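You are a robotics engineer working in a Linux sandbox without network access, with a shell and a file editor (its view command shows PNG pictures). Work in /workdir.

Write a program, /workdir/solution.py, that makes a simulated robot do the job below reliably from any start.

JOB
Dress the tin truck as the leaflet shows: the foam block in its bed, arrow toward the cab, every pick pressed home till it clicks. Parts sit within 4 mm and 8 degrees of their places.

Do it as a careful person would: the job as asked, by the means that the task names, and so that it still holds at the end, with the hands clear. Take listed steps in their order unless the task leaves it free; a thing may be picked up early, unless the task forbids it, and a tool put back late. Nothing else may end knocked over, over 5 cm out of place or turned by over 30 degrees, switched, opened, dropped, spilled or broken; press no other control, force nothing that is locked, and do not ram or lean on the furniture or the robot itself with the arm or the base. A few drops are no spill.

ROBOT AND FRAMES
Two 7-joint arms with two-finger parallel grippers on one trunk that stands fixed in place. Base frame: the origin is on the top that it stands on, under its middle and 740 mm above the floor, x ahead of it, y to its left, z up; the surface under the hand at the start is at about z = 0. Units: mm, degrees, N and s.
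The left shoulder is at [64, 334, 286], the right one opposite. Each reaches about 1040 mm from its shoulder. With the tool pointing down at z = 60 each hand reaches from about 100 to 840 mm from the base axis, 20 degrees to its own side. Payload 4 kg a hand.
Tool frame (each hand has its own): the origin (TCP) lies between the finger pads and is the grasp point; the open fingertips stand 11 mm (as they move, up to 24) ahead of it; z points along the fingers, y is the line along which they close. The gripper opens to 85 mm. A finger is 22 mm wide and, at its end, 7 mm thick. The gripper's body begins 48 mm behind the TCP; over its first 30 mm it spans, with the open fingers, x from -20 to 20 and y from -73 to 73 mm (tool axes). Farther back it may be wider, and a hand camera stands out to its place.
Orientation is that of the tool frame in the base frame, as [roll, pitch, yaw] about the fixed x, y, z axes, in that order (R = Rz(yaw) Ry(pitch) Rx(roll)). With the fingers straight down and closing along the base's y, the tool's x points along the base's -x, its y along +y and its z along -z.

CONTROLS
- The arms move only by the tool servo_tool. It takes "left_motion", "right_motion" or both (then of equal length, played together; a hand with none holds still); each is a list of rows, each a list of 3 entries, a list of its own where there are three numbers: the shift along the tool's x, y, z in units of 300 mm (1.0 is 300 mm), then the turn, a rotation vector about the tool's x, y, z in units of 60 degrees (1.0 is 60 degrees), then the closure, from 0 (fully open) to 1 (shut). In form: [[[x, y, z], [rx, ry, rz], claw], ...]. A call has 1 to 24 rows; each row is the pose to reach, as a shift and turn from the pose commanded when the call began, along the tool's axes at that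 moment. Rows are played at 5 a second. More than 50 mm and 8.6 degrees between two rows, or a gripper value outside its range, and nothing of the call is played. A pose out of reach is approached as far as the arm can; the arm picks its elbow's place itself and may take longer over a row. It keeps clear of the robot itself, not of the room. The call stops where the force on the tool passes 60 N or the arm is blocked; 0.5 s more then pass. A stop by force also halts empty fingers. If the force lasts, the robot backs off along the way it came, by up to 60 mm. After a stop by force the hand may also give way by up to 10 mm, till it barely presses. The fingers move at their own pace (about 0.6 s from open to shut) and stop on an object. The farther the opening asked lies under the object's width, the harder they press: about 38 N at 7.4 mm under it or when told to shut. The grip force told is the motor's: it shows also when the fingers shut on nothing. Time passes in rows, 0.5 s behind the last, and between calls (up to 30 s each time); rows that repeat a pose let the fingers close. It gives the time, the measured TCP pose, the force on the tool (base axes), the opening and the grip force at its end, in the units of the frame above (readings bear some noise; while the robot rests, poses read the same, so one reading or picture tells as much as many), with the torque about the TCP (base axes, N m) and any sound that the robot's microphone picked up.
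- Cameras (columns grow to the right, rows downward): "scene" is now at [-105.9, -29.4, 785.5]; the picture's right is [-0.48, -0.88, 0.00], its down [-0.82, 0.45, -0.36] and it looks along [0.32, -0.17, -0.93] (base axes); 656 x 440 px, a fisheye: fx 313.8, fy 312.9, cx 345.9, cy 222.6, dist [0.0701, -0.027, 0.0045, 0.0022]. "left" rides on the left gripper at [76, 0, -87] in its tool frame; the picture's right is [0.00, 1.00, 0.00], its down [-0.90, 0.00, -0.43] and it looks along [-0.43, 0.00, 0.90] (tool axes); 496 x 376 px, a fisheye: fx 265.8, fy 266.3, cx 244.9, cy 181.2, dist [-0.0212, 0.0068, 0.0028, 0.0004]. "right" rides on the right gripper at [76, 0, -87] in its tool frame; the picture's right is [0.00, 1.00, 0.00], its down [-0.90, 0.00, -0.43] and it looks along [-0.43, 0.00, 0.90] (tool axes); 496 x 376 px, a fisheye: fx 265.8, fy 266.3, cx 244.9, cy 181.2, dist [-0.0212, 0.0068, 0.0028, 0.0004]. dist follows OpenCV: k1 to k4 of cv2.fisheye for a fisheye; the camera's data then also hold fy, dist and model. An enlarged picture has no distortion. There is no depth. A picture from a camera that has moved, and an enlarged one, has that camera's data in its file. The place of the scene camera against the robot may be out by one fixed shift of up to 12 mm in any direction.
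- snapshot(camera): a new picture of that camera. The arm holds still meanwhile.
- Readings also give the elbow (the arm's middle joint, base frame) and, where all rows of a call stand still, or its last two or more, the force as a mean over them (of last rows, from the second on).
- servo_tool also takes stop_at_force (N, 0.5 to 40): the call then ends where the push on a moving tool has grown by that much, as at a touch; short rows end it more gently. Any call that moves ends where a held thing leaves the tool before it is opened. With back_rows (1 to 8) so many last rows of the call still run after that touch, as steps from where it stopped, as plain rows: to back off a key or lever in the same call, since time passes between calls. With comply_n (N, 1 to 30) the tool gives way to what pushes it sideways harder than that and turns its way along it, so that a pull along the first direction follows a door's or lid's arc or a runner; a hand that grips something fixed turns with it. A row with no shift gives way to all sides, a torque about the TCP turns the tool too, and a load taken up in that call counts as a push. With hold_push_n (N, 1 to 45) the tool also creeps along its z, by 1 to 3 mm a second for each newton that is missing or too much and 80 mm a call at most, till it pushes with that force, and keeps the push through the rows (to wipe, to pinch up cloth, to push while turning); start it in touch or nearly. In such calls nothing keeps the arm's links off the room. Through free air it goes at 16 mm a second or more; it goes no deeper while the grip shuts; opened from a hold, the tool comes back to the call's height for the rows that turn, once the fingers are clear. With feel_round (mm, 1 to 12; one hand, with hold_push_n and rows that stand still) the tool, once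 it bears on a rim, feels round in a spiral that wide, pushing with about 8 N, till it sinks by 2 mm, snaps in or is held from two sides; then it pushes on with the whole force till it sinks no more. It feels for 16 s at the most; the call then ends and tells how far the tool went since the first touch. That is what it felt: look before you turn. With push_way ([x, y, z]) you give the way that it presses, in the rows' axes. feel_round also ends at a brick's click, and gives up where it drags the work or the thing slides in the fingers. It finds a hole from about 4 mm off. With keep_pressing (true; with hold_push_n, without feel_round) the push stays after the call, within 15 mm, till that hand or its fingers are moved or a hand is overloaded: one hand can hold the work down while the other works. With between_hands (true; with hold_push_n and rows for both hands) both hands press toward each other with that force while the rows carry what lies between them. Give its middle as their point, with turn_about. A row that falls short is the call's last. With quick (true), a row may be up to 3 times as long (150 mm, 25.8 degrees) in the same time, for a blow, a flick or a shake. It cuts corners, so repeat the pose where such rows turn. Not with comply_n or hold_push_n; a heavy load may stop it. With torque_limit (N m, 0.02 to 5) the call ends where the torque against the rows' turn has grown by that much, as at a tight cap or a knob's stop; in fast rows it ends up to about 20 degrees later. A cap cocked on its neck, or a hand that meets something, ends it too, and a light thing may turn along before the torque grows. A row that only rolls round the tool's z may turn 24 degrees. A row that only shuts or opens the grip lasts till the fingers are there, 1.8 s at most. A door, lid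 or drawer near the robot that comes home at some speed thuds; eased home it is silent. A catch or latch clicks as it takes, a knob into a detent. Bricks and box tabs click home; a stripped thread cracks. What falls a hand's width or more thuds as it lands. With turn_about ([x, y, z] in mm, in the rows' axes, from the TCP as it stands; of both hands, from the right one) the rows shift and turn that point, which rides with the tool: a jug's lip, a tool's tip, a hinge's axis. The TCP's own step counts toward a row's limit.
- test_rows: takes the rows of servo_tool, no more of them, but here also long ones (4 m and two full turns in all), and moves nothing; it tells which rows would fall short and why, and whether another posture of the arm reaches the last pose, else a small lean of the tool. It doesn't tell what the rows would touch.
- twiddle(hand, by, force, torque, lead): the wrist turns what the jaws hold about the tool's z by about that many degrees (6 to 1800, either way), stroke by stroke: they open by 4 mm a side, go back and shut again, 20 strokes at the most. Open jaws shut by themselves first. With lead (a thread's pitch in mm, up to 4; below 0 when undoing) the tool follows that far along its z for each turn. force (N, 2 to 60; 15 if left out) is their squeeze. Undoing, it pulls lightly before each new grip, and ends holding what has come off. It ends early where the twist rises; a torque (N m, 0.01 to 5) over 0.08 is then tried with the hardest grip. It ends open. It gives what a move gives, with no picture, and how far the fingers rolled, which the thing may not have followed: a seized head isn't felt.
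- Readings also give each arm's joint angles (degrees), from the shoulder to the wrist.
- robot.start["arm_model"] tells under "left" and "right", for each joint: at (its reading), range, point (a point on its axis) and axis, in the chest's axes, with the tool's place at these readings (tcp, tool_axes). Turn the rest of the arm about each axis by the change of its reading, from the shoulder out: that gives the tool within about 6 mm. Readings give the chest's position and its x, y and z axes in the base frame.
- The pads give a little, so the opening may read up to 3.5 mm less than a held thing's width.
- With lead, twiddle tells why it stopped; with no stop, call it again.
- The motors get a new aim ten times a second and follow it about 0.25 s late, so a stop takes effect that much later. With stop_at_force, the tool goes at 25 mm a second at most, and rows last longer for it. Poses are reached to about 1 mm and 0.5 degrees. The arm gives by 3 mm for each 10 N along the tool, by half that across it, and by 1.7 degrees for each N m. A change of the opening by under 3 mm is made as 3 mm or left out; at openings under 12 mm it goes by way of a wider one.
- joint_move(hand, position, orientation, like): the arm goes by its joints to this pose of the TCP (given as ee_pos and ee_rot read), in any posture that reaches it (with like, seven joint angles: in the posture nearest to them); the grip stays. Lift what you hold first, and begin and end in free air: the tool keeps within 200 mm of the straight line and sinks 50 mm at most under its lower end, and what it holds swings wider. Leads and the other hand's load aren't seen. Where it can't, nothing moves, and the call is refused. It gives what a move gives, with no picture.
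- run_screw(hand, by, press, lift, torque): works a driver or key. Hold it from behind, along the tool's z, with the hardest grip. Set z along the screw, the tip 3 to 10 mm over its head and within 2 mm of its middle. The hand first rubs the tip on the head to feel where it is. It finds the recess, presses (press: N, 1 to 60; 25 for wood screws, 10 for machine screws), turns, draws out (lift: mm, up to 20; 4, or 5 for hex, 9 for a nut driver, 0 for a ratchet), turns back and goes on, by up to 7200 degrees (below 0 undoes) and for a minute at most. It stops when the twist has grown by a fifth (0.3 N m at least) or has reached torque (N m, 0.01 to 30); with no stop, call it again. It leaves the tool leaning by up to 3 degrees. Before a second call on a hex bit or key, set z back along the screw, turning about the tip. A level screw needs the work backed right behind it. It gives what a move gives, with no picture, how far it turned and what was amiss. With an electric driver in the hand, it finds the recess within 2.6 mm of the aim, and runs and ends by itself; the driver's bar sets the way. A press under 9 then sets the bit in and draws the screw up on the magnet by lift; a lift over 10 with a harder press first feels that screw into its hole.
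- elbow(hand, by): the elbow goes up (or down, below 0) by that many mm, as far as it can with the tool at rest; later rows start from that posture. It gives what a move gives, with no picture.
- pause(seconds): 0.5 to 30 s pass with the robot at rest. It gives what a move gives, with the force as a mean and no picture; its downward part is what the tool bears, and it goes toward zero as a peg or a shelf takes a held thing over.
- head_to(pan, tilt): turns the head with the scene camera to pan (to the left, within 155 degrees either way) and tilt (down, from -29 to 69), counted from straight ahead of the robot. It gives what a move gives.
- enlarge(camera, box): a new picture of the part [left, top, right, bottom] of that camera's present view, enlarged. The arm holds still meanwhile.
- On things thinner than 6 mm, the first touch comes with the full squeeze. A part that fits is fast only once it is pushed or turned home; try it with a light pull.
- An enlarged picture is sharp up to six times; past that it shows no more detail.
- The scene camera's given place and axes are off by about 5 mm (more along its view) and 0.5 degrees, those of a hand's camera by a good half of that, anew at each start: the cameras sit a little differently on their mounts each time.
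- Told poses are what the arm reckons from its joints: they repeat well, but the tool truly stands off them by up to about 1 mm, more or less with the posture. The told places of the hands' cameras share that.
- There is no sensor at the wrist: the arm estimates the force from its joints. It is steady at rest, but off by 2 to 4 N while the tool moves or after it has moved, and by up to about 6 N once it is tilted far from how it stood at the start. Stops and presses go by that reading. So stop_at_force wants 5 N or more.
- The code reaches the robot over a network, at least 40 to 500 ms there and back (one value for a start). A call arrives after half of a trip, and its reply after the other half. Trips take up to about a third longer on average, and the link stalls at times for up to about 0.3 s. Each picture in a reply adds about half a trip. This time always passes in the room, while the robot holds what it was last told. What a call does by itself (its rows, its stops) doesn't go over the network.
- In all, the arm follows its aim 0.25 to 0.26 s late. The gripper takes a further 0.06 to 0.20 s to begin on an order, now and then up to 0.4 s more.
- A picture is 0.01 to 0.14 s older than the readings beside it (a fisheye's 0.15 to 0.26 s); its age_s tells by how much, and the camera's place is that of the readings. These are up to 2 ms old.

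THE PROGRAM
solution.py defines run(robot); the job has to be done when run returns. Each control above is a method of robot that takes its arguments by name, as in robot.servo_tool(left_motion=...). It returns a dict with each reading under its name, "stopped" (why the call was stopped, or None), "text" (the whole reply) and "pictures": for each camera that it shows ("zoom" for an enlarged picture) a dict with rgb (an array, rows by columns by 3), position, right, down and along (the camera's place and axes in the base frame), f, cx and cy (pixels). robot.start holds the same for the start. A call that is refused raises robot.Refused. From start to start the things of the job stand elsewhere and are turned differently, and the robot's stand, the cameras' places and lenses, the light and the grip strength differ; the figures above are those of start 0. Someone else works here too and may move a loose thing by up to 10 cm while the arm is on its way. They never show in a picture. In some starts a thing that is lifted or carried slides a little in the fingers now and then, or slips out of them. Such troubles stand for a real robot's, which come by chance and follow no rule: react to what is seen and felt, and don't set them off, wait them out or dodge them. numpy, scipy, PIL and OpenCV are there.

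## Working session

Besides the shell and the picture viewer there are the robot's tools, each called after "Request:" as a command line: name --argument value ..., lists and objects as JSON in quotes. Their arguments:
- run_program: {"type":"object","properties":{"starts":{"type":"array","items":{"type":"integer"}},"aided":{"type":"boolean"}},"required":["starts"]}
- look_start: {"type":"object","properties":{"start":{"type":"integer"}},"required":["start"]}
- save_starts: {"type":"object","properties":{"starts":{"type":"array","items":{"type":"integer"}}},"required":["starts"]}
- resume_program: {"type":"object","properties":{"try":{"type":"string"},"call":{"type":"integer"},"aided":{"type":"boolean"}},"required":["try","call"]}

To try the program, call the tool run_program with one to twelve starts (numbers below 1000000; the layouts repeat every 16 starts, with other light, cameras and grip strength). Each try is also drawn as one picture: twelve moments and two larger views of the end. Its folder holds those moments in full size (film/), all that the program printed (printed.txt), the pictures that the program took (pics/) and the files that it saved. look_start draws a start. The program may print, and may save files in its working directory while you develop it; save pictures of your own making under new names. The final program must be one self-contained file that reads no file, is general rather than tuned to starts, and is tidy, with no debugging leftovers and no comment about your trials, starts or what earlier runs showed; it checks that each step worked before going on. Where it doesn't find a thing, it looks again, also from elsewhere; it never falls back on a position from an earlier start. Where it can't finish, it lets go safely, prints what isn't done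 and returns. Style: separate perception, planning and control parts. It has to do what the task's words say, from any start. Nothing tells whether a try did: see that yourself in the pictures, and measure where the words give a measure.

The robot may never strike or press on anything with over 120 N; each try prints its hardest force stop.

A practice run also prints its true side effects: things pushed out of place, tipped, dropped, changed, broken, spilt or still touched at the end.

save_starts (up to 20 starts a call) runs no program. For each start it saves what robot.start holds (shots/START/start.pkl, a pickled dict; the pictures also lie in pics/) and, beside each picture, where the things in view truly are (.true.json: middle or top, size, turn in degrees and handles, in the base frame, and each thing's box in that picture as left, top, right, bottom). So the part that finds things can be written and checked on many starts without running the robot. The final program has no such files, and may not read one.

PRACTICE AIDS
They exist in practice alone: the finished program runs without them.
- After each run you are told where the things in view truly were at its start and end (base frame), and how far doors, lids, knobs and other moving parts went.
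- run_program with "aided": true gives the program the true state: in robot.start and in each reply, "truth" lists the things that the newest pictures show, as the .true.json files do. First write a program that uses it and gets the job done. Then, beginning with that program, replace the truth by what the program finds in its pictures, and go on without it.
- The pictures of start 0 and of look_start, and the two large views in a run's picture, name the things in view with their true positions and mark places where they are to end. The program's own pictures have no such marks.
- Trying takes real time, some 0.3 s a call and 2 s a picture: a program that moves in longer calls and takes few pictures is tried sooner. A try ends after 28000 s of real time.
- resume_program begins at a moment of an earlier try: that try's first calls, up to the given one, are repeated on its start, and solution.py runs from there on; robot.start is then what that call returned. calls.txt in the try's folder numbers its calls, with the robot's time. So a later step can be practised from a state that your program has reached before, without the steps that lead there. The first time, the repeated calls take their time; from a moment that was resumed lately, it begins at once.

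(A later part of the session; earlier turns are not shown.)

```bash
cd /workdir; cat src/54_grips* src/62_moves*
```

```text
# =============================================================================
# Planning: how to take a pick, pass it between the hands, and bring it to its hole
# =============================================================================

STAND_OFF, LIFT = 55.0, 70.0
HANDOVER_COST = 6.0
MEETING_SPOTS = np.array([(x, y, z) for x, z in ((170, 230), (200, 320), (330, 330)) for y in (-130, 0, 110)], float)


@dataclass(eq=False)
class Grip:
    """A way to hold a pick."""
    part: str             # "stem", a round "head", or the "face" of a flat one
    tool: np.ndarray      # the tool's pose in the pick's frame
    width: float          # of what lies between the fingers
    opening: float        # of the fingers as they come
    bite: float           # how far the fingertips reach past the middle of that
    cost: float

    @property
    def release(self):
        """The opening that lets the pick go."""
        return max(self.width + 6, 14)

    @property
    def middle(self):
        """The middle of what is gripped, in the tool frame."""
        return (fingertip(self.width) - self.bite) * Z


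@dataclass(eq=False)
class Taking:
    hand: str
    grip: Grip
    departure: np.ndarray    # the shifts that bring the pick clear
    cost: float


@dataclass(eq=False)
class Insertion:
    frame: np.ndarray        # of the pick when it is home
    short: float             # how far short of home the fingers let it go
    cost: float


def make_grip(part, height, lean, roll, width, opening, bite, cost):
    """The hand leans from the pick's axis toward its x; at a lean above zero the camera is on the tip's side."""
    tool = turn(Z, roll) @ shift(height * Z) @ turn(Y, lean) @ turn(X, 180) @ shift((bite - fingertip(width)) * Z)
    return Grip(part, tool, width, opening, bite, cost)


def spun(grip, rolls):
    return [replace(grip, tool=tool) for tool in turn(Z, rolls) @ grip.tool]


@functools.lru_cache(maxsize=None)
def planting_grips(kind):
    """Grips on the head from which the tip can be seen and guided."""
    if kind.flat:
        return [make_grip("face", kind.top - (13 if kind is SIGN else 22), lean, roll, kind.girth, 24, 9,
                          abs(lean - 10) / 25) for lean in (-30, -15, 0, 15, 30, 45) for roll in (0, 180)]
    return [make_grip("head", kind.head, lean, 0, kind.girth, kind.girth + 14, 9, abs(lean - 28) / 12)
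            for lean in (18, 28, 38, 48)]


@functools.lru_cache(maxsize=None)
def passing_grips(kind):
    """Grips, at one roll, that serve to hand a pick on."""
    grips = [make_grip("stem", height, lean, 0, 5, opening, 10,
                       abs(abs(lean) - 90) / 30 + 0.5 * (height < 0 and kind.flat) + toll)
             for height in kind.bare for lean in np.outer([-1, 1], [55, 70, 80, 90, 100, 110, 125]).ravel()
             for opening, toll in ((22, 0), (14, 2), (10, 5))]
    if not kind.flat:
        grips += [make_grip("head", kind.head, lean, 0, kind.girth, kind.girth + spare, 10, 0.5 + 2 * (spare < 10))
                  for lean in (-135, -115, -90, -65, -35, 0, 65, 90, 115, 135) for spare in (14, 8)]
    return grips


def spares_pick(kind, grip, tools):
    """Whether the hand, at these poses in a pick's frame, touches nothing of it but what it grips."""
    if grip.part != "stem":
        return np.ones(len(tools), bool)
    thick = World(balls={"pick": kind.balls[kind.balls[:, 3] > 2.5]})
    return thick.room(place_balls(tools, hand_balls(grip.width)), 3, table=False) > 0


def backed(tools, distances):
    """The tool poses drawn back along their fingers, as (pose, distance)."""
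    return tools[..., None, :, :] @ shift(-np.outer(distances, Z))


def departures(world, pick):
    """The best shifts over the table, none included, after which a pick can be lifted, and their costs."""
    heading = np.degrees(np.arctan2(pick.frame[1, 2], pick.frame[0, 2]))
    sides = turn(Z, heading + np.arange(0, 360, 22.5))[:, :3, 0]
    stretches = [0 * Z]
    if not pick.standing:
        stretches += [side * length + 1.5 * Z for length in (20, 40, 60, 85, 120, 170) for side in sides]
    rises = np.outer(np.arange(0, 1.6 * LIFT, 6), Z)
    ways = np.array([np.vstack([np.linspace(0 * Z, stretch, 13), stretch + rises]) for stretch in stretches])
    gaps = world.gaps(place_balls(shift(ways), pick.balls), 10, table=False)
    scrape = np.maximum(0, np.minimum(gaps[:, :1], 4) - gaps).max((1, 2))
    costs = 0.03 * np.linalg.norm(stretches, axis=1) + scrape
    best = [k for k in np.argsort(costs) if scrape[k] < scrape.min() + 7][:12]
    return np.array(stretches)[best], costs[best]


def grips_in_reach(world, hand, pick, grip):
    """The rolls of a grip that fit a resting pick, as (cost, grip) pairs; the bite gives way to the table."""
    kind, (solid, loose) = pick.kind, world.split()
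    level = np.degrees(np.arctan2(pick.frame[2, 1], pick.frame[2, 0]))
    rolls = np.zeros(1) if grip.part == "face" else level + np.arange(0, 360, 6)
    tools = pick.frame @ turn(Z, rolls) @ grip.tool
    tools = tools[tools[:, 2, 2] < -0.15]
    back = np.maximum(0, 0.6 - world.headroom(place_balls(tools, hand_balls(grip.width)))) / -tools[:, 2, 2]
    back += np.maximum(0, -1 - world.headroom(place_balls(tools, hand_balls(grip.opening))) + back * tools[:, 2, 2])
    tools, bites = tools @ shift(-np.outer(back, Z)), grip.bite - back
    joints = posture(hand, backed(tools, [0, STAND_OFF]))
    corner = bites * abs(grip.tool[2, 0]) + FINGER_HALF_WIDTH * abs(grip.tool[2, 2])    # past the pick's axis
    purchase = corner if grip.part == "stem" else bites
    good = (purchase > 2.5) & (joint_room(joints).min(1) > 3) & (effort(joints[:, 0], joints[:, 1]) < 1)
    good[good] = spares_pick(kind, grip, inverse(pick.frame) @ tools[good])
    tools, bites, purchase, joints = tools[good], bites[good], purchase[good], joints[good]
    balls = place_balls(backed(tools, [0, 10, 22, 36, STAND_OFF]), hand_balls(grip.opening))
    room, slack = (part.room(balls, 12, table=False).min(1) for part in (solid, loose))
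    costs = (grip.cost + 0.5 * np.maximum(0, 9 - room) + np.maximum(0, 4 - room) + 0.6 * np.maximum(0, 6 - slack)
             + 0.8 * np.maximum(0, 6 - bites) + 2 * np.maximum(0, 4.5 - purchase) * (grip.part != "stem")
             + posture_cost(joints).max(1) + 2 * (1 + tools[:, 2, 2]) ** 2)
    return [(costs[k], replace(grip, tool=inverse(pick.frame) @ tools[k], bite=bites[k], cost=0.0))
            for k in np.flatnonzero((room > -0.5) & (slack > -3))]


def takings(world, pick):
    """Ways of taking a resting pick that differ from each other, the cheapest first."""
    found, solid, (stretches, tolls) = [], world.split()[0], departures(world, pick)
    shares, rises = np.array([0.25, 0.5, 0.75, 1, 1, 1, 1]), np.outer([0, 0, 0, 0, 1, 2, 3], LIFT / 3 * Z)
    ways = stretches[:, None] * shares[:, None] + rises
    for hand in HANDS:
        options = [option for grip in passing_grips(pick.kind) + planting_grips(pick.kind)
                   for option in grips_in_reach(world, hand, pick, grip)]
        taken = np.zeros((0, 4, 4))
        for cost, grip in sorted(options, key=lambda option: option[0])[:400]:
            distance, angle = apart(taken, grip.tool)
            tool = pick.frame @ grip.tool
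            if (np.any((distance < 14) & (angle < 14)) or len(taken) >= 24
                    or not reachable(world, hand, backed(tool, [0, STAND_OFF]), 3.0, 8.0)[0].all()):
                continue
            carried = shift(ways) @ tool
            free = ((solid.room(place_balls(carried, hand_balls(grip.width)), 3, table=False).min(1) > 0.5)
                    & reachable(world, hand, carried[:, [3, -1]], 3.0, 8.0)[0].all(1))
            if free.any():
                found.append(Taking(hand, grip, ways[free.argmax(), [3, -1]], cost + tolls[free.argmax()]))
                taken = np.concatenate([taken, grip.tool[None]])
    return sorted(found, key=lambda taking: taking.cost)


def best_insertion(world, hand, kind, grip, hole, start=None):
    """The best way to bring a pick so held into the hole, or None. A plan with no `start` keeps more room."""
    if grip.part == "stem" or grip.tool[2, 2] > -0.55:
        return None
    frames = hole @ turn(Z, np.array([0.0, 180.0]) if kind.flat else np.arange(0, 360, 7.5))
    margins = (6.0, 15.0) if start is None else (4.0, 8.0)
    good, joints = reachable(world, hand, shift(np.outer([-6, 90], Z)) @ (frames @ grip.tool)[:, None], *margins)
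    good = good.all(1) & (effort(joints[:, 0], joints[:, 1]) < 1)
    frames, joints, best = frames[good], joints[good], None
    for depth, toll in [(kind.foot, 0)] if kind.flat else [(21, 0), (17, 0.5), (14, 1.5), (11, 4)]:
        tools = shift((kind.foot - depth) * Z) @ frames @ grip.tool
        coming = place_balls(shift(np.outer([0, 10, 22, 36, 55, 80], Z)) @ tools[:, None], hand_balls(grip.width))
        going = place_balls(backed(tools, [0, 10, 22, 36]), hand_balls(grip.release))
        room = world.room(np.concatenate([coming, going], 1), 10).min(1)
        costs = toll + 0.7 * np.maximum(0, 6 - room) + posture_cost(joints).max(1)
        if start is not None:
            costs += 0.2 * effort(start, joints[:, 0])
        for k in np.flatnonzero(room > 0.5):
            if best is None or costs[k] < best.cost:
                best = Insertion(frames[k], kind.foot - depth, costs[k])
    return best


def pressing_poses(kind, hole):
    """Tool poses whose fingertips rest on a round pick that is home, their costs, and the fingers' gap."""
    gap = 22 if kind in (CREAM, PINK) else 0
    leans = np.array([0.0, -8, 8])
    tools = turn(Z, ROLLS)[:, None] @ turn(Y, leans) @ turn(X, 180)
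    return hole @ shift(kind.head * Z) @ tools @ shift((kind.head - kind.top - fingertip(gap)) * Z), np.abs(leans), gap


def handover_room(giver, takers):
    """The room between two hands on one pick while the second comes and the first goes, for each taker's grip."""
    tools, taker = np.array([grip.tool for grip in takers]), takers[0]
    going = place_balls(backed(giver.tool, [0, 15, 35]), hand_balls(giver.release + 4))
    giving = np.vstack([place_balls(giver.tool, hand_balls(giver.width)), *going])
    taking = np.vstack([hand_balls(taker.width),
                        *place_balls(shift(-np.outer([0, 15, 35], Z)), hand_balls(taker.opening))])
    fingers = World(balls={"giver": giving[giving[:, 3] < 12]})
    return np.min([fingers.room(place_balls(tools, taking[taking[:, 3] < 12]), 12, False),
                   ball_room(place_balls(tools, taking[taking[:, 3] >= 12]), giving),
                   ball_room(place_balls(tools, taking), giving[giving[:, 3] >= 12])], 0)


def find_meeting(world, hand, kind, giver, taker, starts, used=()):
    """The pick's frame at which the other hand can best take it over, or None. `starts` are the arms' joints."""
    frames = shift(MEETING_SPOTS)[:, None] @ attitudes(120, 18, 360) @ shift(-kind.head * Z)
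    frames = frames.reshape(-1, 4, 4)
    frames = frames[((frames @ giver.tool)[:, 2, 2] < 0.2) & ((frames @ taker.tool)[:, 2, 2] < 0.2)]
    for side, grip in ((hand, giver), (OTHER[hand], taker)):
        frames = frames[joint_room(posture(side, frames @ grip.tool)) > 10]
    costs = 0.006 * frames[:, 2, 3] + staleness(hand, frames @ giver.tool, used)
    for side, grip in ((hand, giver), (OTHER[hand], taker)):
        joints, cameras = posture(side, frames @ grip.tool), frames @ grip.tool @ CAMERA_MOUNT
        costs += 0.4 * effort(starts[side], joints) + posture_cost(joints) + cameras[:, 2, 2]
    order = np.argsort(costs)[:600]
    for part in np.array_split(frames[order], 10):
        arms, good = [], np.ones(len(part), bool)
        for side, grip in ((hand, giver), (OTHER[hand], taker)):
            tools = backed(part @ grip.tool, [0, STAND_OFF + 20])
            reach, joints = reachable(world, side, tools, 8.0, 30.0)
            hands = place_balls(tools, hand_balls(grip.opening))
            good &= reach.all(1) & (effort(joints[:, 0], joints[:, 1]) < 1) & (world.room(hands).min(1) > 35)
            arms.append((arm_balls(side, joints[:, 0])[1], hands[:, 0]))
        (links, gripper), (other_links, other_gripper) = arms
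        good &= ball_room(links, np.concatenate([other_links, other_gripper], 1)) > 30
        good &= (ball_room(gripper, other_links) > 30) & (world.room(place_balls(part, kind.balls)) > 35)
        if good.any():
            return part[good.argmax()]
    return None


class Relay:
    """Finds the chain of grips that leads from a pick's first grip to its hole."""

    def __init__(self, world, kind, hole, starts):
        self.world, self.kind, self.hole, self.starts = world, kind, hole, starts
        self.last = {}
        for hand in HANDS:
            ways = [(grip, best_insertion(world, hand, kind, grip, hole)) for grip in planting_grips(kind)]
            self.last[hand] = [replace(grip, cost=grip.cost + way.cost) for grip, way in ways if way]

    def takers(self, giver, grips, rolls):
        """Those of the grips, at their best rolls, that can take over from `giver`; the cheapest first."""
        found = []
        for grip in grips:
            turned = spun(grip, rolls)
            room = handover_room(giver, turned)
            spread = angle_between(giver.tool[:3, 2], np.array([other.tool[:3, 2] for other in turned]))
            costs = grip.cost + HANDOVER_COST + 0.4 * np.maximum(0, 12 - room) + 0.03 * np.abs(spread - 105)
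            best = np.argsort(costs + 99 * (room < 3))[:2]
            found += [replace(turned[k], cost=costs[k]) for k in best if room[k] >= 3]
        return sorted(found, key=lambda grip: grip.cost)

    def chains(self, hand, grip, handovers):
        """Lists of the grips that may follow `grip` with that many handovers, with their costs."""
        if handovers == 0:
            way = best_insertion(self.world, hand, self.kind, grip, self.hole) if sees_tip(self.kind, grip) else None
            return [(way.cost, [])] if way else []
        if handovers == 1:
            rolls = np.zeros(1) if self.kind.flat else ROLLS
            return [(taker.cost, [taker]) for taker in self.takers(grip, self.last[OTHER[hand]], rolls)[:4]]
        middles = [middle for middle in passing_grips(self.kind) if middle.cost < 0.6
                   and spares_pick(self.kind, middle, middle.tool[None])[0]]
        return [(middle.cost + cost, [middle, *rest]) for middle in self.takers(grip, middles, ROLLS[::2])[:4]
                for cost, rest in self.chains(OTHER[hand], middle, 1)[:2]]

    def can_meet(self, hand, grips):
        for giver, taker in zip(grips, grips[1:]):
            if find_meeting(self.world, hand, self.kind, giver, taker, self.starts) is None:
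                return False
            hand = OTHER[hand]
        return True

    def best(self, options):
        """The best of some takings (None if none leads to the hole), and the grips that follow it."""
        best = (np.inf, None, None)
        for handovers in range(3):
            hopeful = [option for option in options if option.cost + handovers * HANDOVER_COST < best[0]]
            hopeful = [option for hand in HANDS for part in ("stem", "head", "face") for option in
                       [one for one in hopeful if (one.hand, one.grip.part) == (hand, part)][:(24, 8, 3)[handovers]]]
            chains = [(option.cost + cost, option, rest) for option in hopeful
                      for cost, rest in self.chains(option.hand, option.grip, handovers)]
            for cost, option, rest in sorted(chains, key=lambda item: item[0])[:12]:
                if cost < best[0] and self.can_meet(option.hand, [option.grip, *rest]):
                    best = (cost, option, rest)
        return best[1:]


def sees_tip(kind, grip):
    """Whether a grip leaves the stem in the view of the hand's own camera."""
    eye = (grip.tool @ CAMERA_MOUNT)[:3, 3]
    return kind.flat or angle_between(eye - kind.head * Z, Z) > 50
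class Pilot:
    """Moves the two arms through the scene, out of each other's way."""

    def __init__(self, arms, scene):
        self.arms, self.scene = arms, scene
        self.used = []    # poses that were tried for the present step; another try should differ

    def world(self, hand):
        """What a hand must keep clear of, the other arm included."""
        return self.scene.world().plus(other=self.arms.body(OTHER[hand]))

    def choose(self, hand, tools, costs, world=None, **options):
        world = self.scene.world() if world is None else world
        costs = costs + staleness(hand, tools, self.used)
        return best_pose(world, hand, self.arms.joints(hand), tools, costs, self.arms.balls(hand), **options)

    def park(self, hand):
        joints = self.arms.joints(hand)
        if np.abs(joints - PARKING[hand])[:6].max() > 3:
            parked = np.append(PARKING[hand][:6], np.clip(joints[6], -160, 160))
            self.arms.travel(self.world(hand), hand, forward(hand, parked)[0])

    def park_both(self):
        with contextlib.suppress(NoWay):
            self.park("right")
        self.park("left")
        self.park("right")

    def sweep(self, hand, tools):
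        """The arm, the gripper and its load at some tool poses, as balls."""
        links = arm_balls(hand, posture(hand, tools))[1]
        return np.concatenate([links, place_balls(tools, self.arms.balls(hand))], 1).reshape(-1, 4)

    def crowds(self, hand, tools):
        return ball_room(self.sweep(hand, tools), self.arms.body(OTHER[hand])) < 40

    def go(self, hand, goal, later=()):
        """Bring a hand to a pose; the other arm is parked if it is in the way there or at the `later` poses."""
        self.used.append((hand, goal))
        if not self.crowds(hand, np.array([goal, *later])):
            with contextlib.suppress(NoWay):
                return self.arms.travel(self.world(hand), hand, goal)
        try:
            self.park(OTHER[hand])
        except NoWay:
            self.park(hand)
            self.park(OTHER[hand])
        self.arms.travel(self.world(hand), hand, goal)

    def face(self, spot, eyes, costs, hands=HANDS):
        """Bring the camera that can do it best to one of the eyes, looking at `spot`; tells its hand."""
        tools, costs = looking_poses(spot, eyes), np.reshape(costs, (len(eyes), -1))
        for _ in range(3):
            choices = {hand: self.choose(hand, tools, costs, spot=spot) for hand in hands}
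            choices = [(cost + 7 * self.crowds(hand, goal[None]), hand, goal)
                       for hand, (goal, cost) in choices.items() if goal is not None]
            if not choices:
                break
            _, hand, goal = min(choices, key=lambda choice: choice[0])
            try:
                self.go(hand, goal)
            except NoWay:
                costs = np.where(apart(tools, goal)[1] < 45, np.inf, costs)
                continue
            if ball_room(sight_balls(self.arms.eye(hand), spot), self.arms.body(OTHER[hand])) < 0:
                self.park(OTHER[hand])
            return hand
        raise NoWay("no place to look from")
```

```bash
cd /workdir; cat src/60_control*; grep -n "def best_pose" -A32 src/52_views.py; grep -n "def reachable" -A22 src/5*.py; cat src/30_things.py | sed -n 60,159p
```

```text
# =============================================================================
# Control: the arms, the grippers and the cameras
# =============================================================================

class Arms:
    """Moves the robot and keeps its latest readings."""

    ROW_MM, ROW_DEGREES, ROWS_PER_CALL = 46.0, 8.0, 20

    def __init__(self, robot):
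        self.robot, self.reading, self.sounds = robot, dict(robot.start), []
        self.claw = {hand: 0.0 for hand in HANDS}
        self.load = {hand: np.zeros((0, 4)) for hand in HANDS}    # what each hand carries, as balls
        self.cameras = {hand: Camera(hand) for hand in HANDS}
        self.lenses = {hand: Picture(robot.start["pictures"][hand], self.cameras[hand], None) for hand in HANDS}
        self.mounts = {hand: inverse(self.tool(hand)) @ self.lenses[hand].told for hand in HANDS}

    def call(self, control, **arguments):
        try:
            reply = getattr(self.robot, control)(**arguments)
        except self.robot.Refused as refusal:
            raise NoWay(f"{control} was refused: {refusal}") from refusal
        self.reading.update(reply)
        if reply.get("heard"):
            self.sounds.append(str(reply["heard"]))
        return reply

    def has_heard(self, sound):
        return any(sound in heard for heard in self.sounds)

    def tool(self, hand):
        rotation = Rotation.from_euler("xyz", self.reading[hand + "_ee_rot"], degrees=True)
        return pose(rotation.as_matrix(), self.reading[hand + "_ee_pos"])

    def joints(self, hand):
        return np.array(self.reading[hand + "_joint angles"], float)

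    def postures(self):
        return {hand: self.joints(hand) for hand in HANDS}

    def gap(self, hand):
        return float(self.reading[hand + "_finger_gap"])

    def force(self, hand):
        return np.array(self.reading[hand + "_wrist_force"], float)

    def balls(self, hand):
        """The gripper and its load, in the tool frame."""
        return np.vstack([hand_balls(round(self.gap(hand))), self.load[hand]])

    def body(self, hand, loaded=True):
        """The arm and its gripper, in the base frame."""
        gripper = self.balls(hand) if loaded else hand_balls(round(self.gap(hand)))
        return np.vstack([arm_balls(hand, self.joints(hand))[1], place_balls(self.tool(hand), gripper)])

    def eye(self, hand):
        return (self.tool(hand) @ self.mounts[hand])[:3, 3]

    def play(self, hand, tools, **options):
        """One row for each tool pose. Tells whether the call was stopped."""
        steps = inverse(self.tool(hand)) @ np.asarray(tools)
        turns = Rotation.from_matrix(steps[:, :3, :3]).as_rotvec(degrees=True)
        rows = [[(step[:3, 3] / 300).tolist(), (vector / 60).tolist(), self.claw[hand]]
                for step, vector in zip(steps, turns)]
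        return bool(self.call("servo_tool", **{hand + "_motion": rows}, **options)["stopped"])

    def follow(self, hand, way, row_mm=ROW_MM, **options):
        """Follow closely spaced tool poses. Tells whether the move was stopped."""
        distance, angle = apart(way[:-1], way[1:])
        progress = np.append(0, np.cumsum(np.maximum(distance / row_mm, angle / self.ROW_DEGREES)))
        marks = np.linspace(0, progress[-1], int(progress[-1] * 1.08) + 2)[1:]
        rows = way[np.minimum(np.searchsorted(progress, marks), len(way) - 1)]
        rows[-1] = way[-1]
        for part in np.array_split(rows, -(-len(rows) // self.ROWS_PER_CALL)):
            if self.play(hand, part, **options):
                return True
            distance, angle = apart(self.tool(hand), part[-1])
            if distance > 12 or angle > 4:
                return True
        return False

    def slide(self, hand, *goals, row_mm=30.0, **options):
        """Go in straight lines through the poses. Tells whether the move was stopped."""
        corners = [self.tool(hand), *goals]
        way = np.vstack([between(a, b, np.linspace(0, 1, 400)) for a, b in zip(corners, corners[1:])])
        return self.follow(hand, way, row_mm, **options)

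    def swing(self, hand, joints, tool=None, splits=3):
        """Move the joints evenly to a posture; in shorter legs if the robot refuses the whole."""
        goal = forward(hand, joints)[0] if tool is None else tool
        angles = Rotation.from_matrix(goal[:3, :3]).as_euler("xyz", degrees=True)
        try:
            reply = self.call("joint_move", hand=hand, position=goal[:3, 3].tolist(), orientation=angles.tolist(),
                              like=joints.tolist())
        except NoWay:
            if not splits:
                raise
            self.swing(hand, (self.joints(hand) + joints) / 2, None, splits - 1)
            return self.swing(hand, joints, tool, splits - 1)
        if reply["stopped"] or np.abs(self.joints(hand) - joints).max() > 25:
            raise NoWay(f"the {hand} arm did not get to its goal")

    def travel(self, world, hand, goal):
        """Go to a tool pose by a free way."""
        *corners, last = plan_route(world, hand, self.joints(hand), posture(hand, goal), self.balls(hand))
        for corner in corners:
            self.swing(hand, corner)
        self.swing(hand, last, goal)

    def set_gap(self, hand, gap):
        """Drive the fingers to a gap; tells the gap at which they stop."""
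        claw = float(np.clip(1 - gap / FULL_GAP, 0, 1))
        if claw != self.claw[hand]:
            self.claw[hand] = claw
            self.play(hand, [self.tool(hand)] * 2)
        return self.gap(hand)

    def picture(self, hand, box=None):
        """A picture from a hand's camera, or an enlarged part of it."""
        if box is None:
            data = self.call("snapshot", camera=hand)["pictures"][hand]
        else:
            data = self.call("enlarge", camera=hand, box=[int(round(edge)) for edge in box])["pictures"]["zoom"]
        return Picture(data, self.cameras[hand], np.vstack([self.body(side, loaded=False) for side in HANDS]))

    def close_up(self, hand, points, margin):
        """An enlarged picture of some points and a margin round them."""
        lens = self.lenses[hand]
        corners = np.reshape(points, (-1, 1, 3)) + margin * np.vstack([np.eye(3), -np.eye(3)])
        pixels = np.clip(lens.project(corners.reshape(-1, 3), self.tool(hand) @ self.mounts[hand]), 0, lens.size)
        half = np.clip(np.ptp(pixels, axis=0).max(), 60, lens.size.min()) / 2
        middle = np.clip((pixels.min(0) + pixels.max(0)) / 2, half, lens.size - half)
        return self.picture(hand, [*(middle - half), *(middle + half)])
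26:def best_pose(world, hand, start, tools, costs, balls, margin=25.0, spot=None):
27-    """The cheapest of the tool poses that is free and within reach, with its cost; else (None, inf).
28-
29-    With a `spot`, the arm must also leave its own camera's view of that spot free.
30-    """
31-    tools, costs = tools.reshape(-1, 4, 4), np.broadcast_to(costs, tools.shape[:-2]).ravel()
32-    joints = posture(hand, tools)
33-    costs = costs + 0.8 * effort(start, joints) + posture_cost(joints)
34-    order = np.argsort(costs)
35-    order = order[np.isfinite(costs[order]) & (joint_room(joints[order]) > 8)]
36-    for part in np.array_split(order, len(order) // 60 + 1):
37-        part = part[reachable(world, hand, tools[part], 8.0, 25.0)[0]]
38-        part = part[world.room(place_balls(tools[part], balls)) > margin]
39-        if spot is not None and len(part):
40-            sights = sight_balls((tools[part] @ CAMERA_MOUNT)[:, :3, 3], spot)
41-            part = part[ball_room(sights, arm_balls(hand, joints[part])[1]) > 0]
42-        if len(part):
43-            return tools[part[0]], costs[part[0]]
44-    return None, np.inf
45-
46-
47-def staleness(hand, tools, used):
48-    """The cost of going again where a hand has been in earlier tries, which are (hand, tool pose) pairs."""
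49-    nearness = [apart(tools, tool) for side, tool in used if side == hand]
50-    return 3 * sum((distance < 70) & (angle < 30) for distance, angle in nearness)
51-
52-
53-def sight_balls(eyes, spot):
54-    """The cone of view from each eye to a spot, as balls."""
55-    balls = chain(eyes, np.broadcast_to(spot, eyes.shape), 0, 10)
56-    balls[..., 3] = np.linspace(0, 90, 10)
57-    return balls
58-
src/50_world.py:104:def reachable(world, hand, tools, joint_margin=4.0, link_margin=15.0):
src/50_world.py-105-    """Which tool poses the arm can take, and its joint angles there."""
src/50_world.py-106-    joints = posture(hand, tools)
src/50_world.py-107-    wrist = tools[..., :3, 3] - HAND_LENGTH * tools[..., :3, 2] - SHOULDER[hand]
src/50_world.py-108-    good = np.array((joint_room(joints) > joint_margin) & (np.hypot(wrist[..., 0], wrist[..., 1]) > 90))
src/50_world.py-109-    good[good] = link_room(world, hand, joints[good]) > link_margin
src/50_world.py-110-    return good, joints
src/50_world.py-111-
src/50_world.py-112-
src/50_world.py-113-def effort(start, joints):
src/50_world.py-114-    """Roughly the seconds that it takes from one posture to another."""
src/50_world.py-115-    change = np.abs(joints - start)
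src/50_world.py-116-    return (change.max(-1) + 0.3 * change.sum(-1)) / 60
src/50_world.py-117-
src/50_world.py-118-
src/50_world.py-119-def posture_cost(joints):
src/50_world.py-120-    return 0.1 * np.maximum(0, 20 - joint_room(joints)) + 0.05 * np.maximum(0, np.abs(joints[..., 0]) - 85)
src/50_world.py-121-
src/50_world.py-122-
src/50_world.py-123-def waypoints(hand, start, goal):
src/50_world.py-124-    """Postures by which a detour may lead: over and behind its ends, and scattered round the straight way."""
src/50_world.py-125-    ends = np.array([start, goal])
src/50_world.py-126-    tools = forward(hand, ends)[0]
def block_outline(colour, box):
    x0, x1, y0, y1, z0, z1 = box
    corners = [(x, y, (z0 + z1) / 2) for x, y in ((x0, y0), (x1, y0), (x1, y1), (x0, y1))]
    return Outline(polygon_samples(colour, corners, Z, 14, 1.0, radii=(z1 - z0) / 2 * Z))


@dataclass(eq=False)
class Kind:
    """A kind of pick. Its frame lies under the collar, z toward the head, x along a blade or board."""
    name: str
    colour: str
    foot: float           # length of the stem under the collar
    head: float           # height of the head's middle
    top: float
    girth: float          # the head's thickness between the fingers
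    flat: bool
    outline: Outline
    balls: np.ndarray
    bare: list            # heights at which the bare stem can be pinched
    stem_share: float = 0.5    # how much the stem counts in recognising it

    @property
    def tip(self):
        return -self.foot * Z


def foot_balls(length):
    return np.vstack([chain((2 - length) * Z, -3 * Z, 2.5, 6), [(0, 0, 4, 6.5)]])


def blossom(colour):
    outline = Outline(foot_samples("stem", 28), head_samples(colour, 27, (3, 3, 0), 16.8, 2.5))
    balls = np.vstack([foot_balls(28), [(0, 0, 19.5, 22.5)]])
    return Kind(colour + " blossom", colour, 28, 19.5, 42, 45, False, outline, balls, [-20, -15])


def pumpkin(colour, radius, bottom, top):
    middle, half = (bottom + top) / 2, (top - bottom) / 2
    core = radius - half + 0.8
    outline = Outline(foot_samples("stem", 24), head_samples(colour, middle, (core, core, 0), half, 1.0))
    ring = (turn(Z, np.arange(0, 360, 45.0))[:, :3, 0] * (radius - half) + middle * Z)
    balls = np.vstack([foot_balls(24), np.column_stack([ring, np.full(8, half)]), chain(top * Z, (top + 8) * Z, 3, 3)])
    return Kind(colour + " pumpkin", colour, 24, middle, top, 2 * radius, False, outline, balls, [-18, -13])


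def leaf(colour, base):
    edge = [(3, 0), (12, 19), (15.5, 31), (14, 44), (9, 54), (3, 64)]
    corners = [(x, 0, base + z) for x, z in edge] + [(-x, 0, base + z) for x, z in edge[::-1]]
    paint = "stem" if colour == "green" else colour
    cone = [sample("stem", "stem", z * Z, 0.6, radii=(7 - z / 2, 7 - z / 2, 0.3), bearing=bearing)
            for z in (2, 4) for bearing in (27, 153)]
    outline = Outline(foot_samples("stem", 28), cone, stem_samples("stem", np.arange(13, base - 3, 6), 2.25),
                      polygon_samples(paint, corners, -Y, 6, 3.0))
    blade = [(x * side, 0, base + z, 4) for x, z in ((11, 10), (17, 22), (17, 34), (12, 47), (5, 58), (6, 28))
             for side in (-1, 1)]
    balls = np.vstack([foot_balls(28), chain(13 * Z, (base + 63) * Z, 2.5, (base + 50) // 7), blade])
    return Kind(colour + " leaf", paint, 28, base + 30, base + 65, 8, True, outline, balls,
                [-20, -14, *range(base - 19, 21, -6)])


SIGN_BOARD = np.array([(-32, 32, -2.5, 2.5, 69, 93.0)])


def sign():
    corners = [(-32, 0, 69), (32, 0, 69), (32, 0, 93), (-32, 0, 93)]
    outline = Outline(foot_samples("dowel", 24, 2.25, (4.5, 4.5, 4.5), 3),
                      stem_samples("dowel", np.arange(12, 62, 7), 2.25),
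                      polygon_samples("black", corners, -Y, 7, 0.6, face=2.5 * Y))
    board = grid(np.linspace(-29.5, 29.5, 9), [0], np.linspace(71.5, 90.5, 4), [3.2])
    balls = np.vstack([foot_balls(24), chain(12 * Z, 66 * Z, 2.5, 8), board])
    return Kind("sign", "black", 24, 81, 94, 5, True, outline, balls, [-14, 24, 36, 48], 0.3)


ORANGE, PURPLE, YELLOW = blossom("orange"), blossom("purple"), blossom("yellow")
CREAM, PINK = pumpkin("cream", 25, 5, 43), pumpkin("pink", 28, 5, 47.5)
RED, GREEN, SIGN = leaf("red", 51), leaf("green", 93), sign()

# The leaflet's steps: which pick goes into which hole of the foam (x toward the cab, z from its foot).
LEAFLET = [(ORANGE, (31, -45, 85)), (ORANGE, (-21, 45, 85)), (PURPLE, (-21, -45, 85)), (PURPLE, (31, 45, 85)),
           (YELLOW, (-67, 0, 85)), (CREAM, (-13, 0, 112)), (PINK, (51, 0, 112)),
           (RED, (-65, -43, 85)), (RED, (-65, 43, 85)), (GREEN, (70, -45, 85)), (GREEN, (70, 45, 85)),
           (SIGN, (18, 12, 112))]
SEARCH_ORDER = [PURPLE, PINK, YELLOW, ORANGE, CREAM, RED, GREEN, SIGN]    # the plainest colours first
HOLES = np.array([hole for _, hole in LEAFLET], float)
RING_RADIUS = 6.8

FOAM_BOXES = np.array([(-81, 81, -53.5, 53.5, 0, 85), (-39, 81, -19, 19, 85, 112.0)])
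LONG_RACK = np.array([(-210, 210, -30, 30, 0, 34.0)])
SQUARE_RACK = np.array([(-100, 100, -62.5, 62.5, 0, 34.0)])
RACKS = {"long rack": (LONG_RACK, grid(np.linspace(-187.5, 187.5, 6), [0], [34])),
         "square rack": (SQUARE_RACK, grid([-75, 0, 75], [-37.5, 37.5], [34]))}    # boxes and holes
TRUCK_BOXES = np.array([
    (-217.5, -48, -62, 62, 40, 126), (-48, 66, -65, 65, 40, 214), (66, 206, -62, 62, 40, 150),
    (196, 217.5, -85, 85, 34, 60), (-85, 72, -92, 92, 34, 46), (55, 70, -92, 92, 150, 180),
    (-206, -80, -93.5, 93.5, 36, 100), (70, 200, -93.5, 93.5, 36, 105),
    *((x - 26, x + 26, y - 13, y + 13, 0, 40) for x in (-142, 133) for y in (-78, 78))], float)
BED_FLOOR = np.array([-131.0, 0, 46])
BED_PLAY = 5.0    # how far the foam can slide to either side
BED_RIM = dict(rear=-216.0, front=-55.0, side=60.5, height=124.0)
EASEL_BOXES = np.array([(-200, -12 * step, -212, 212, 0, 27 * (step + 1)) for step in range(10)], float)
```

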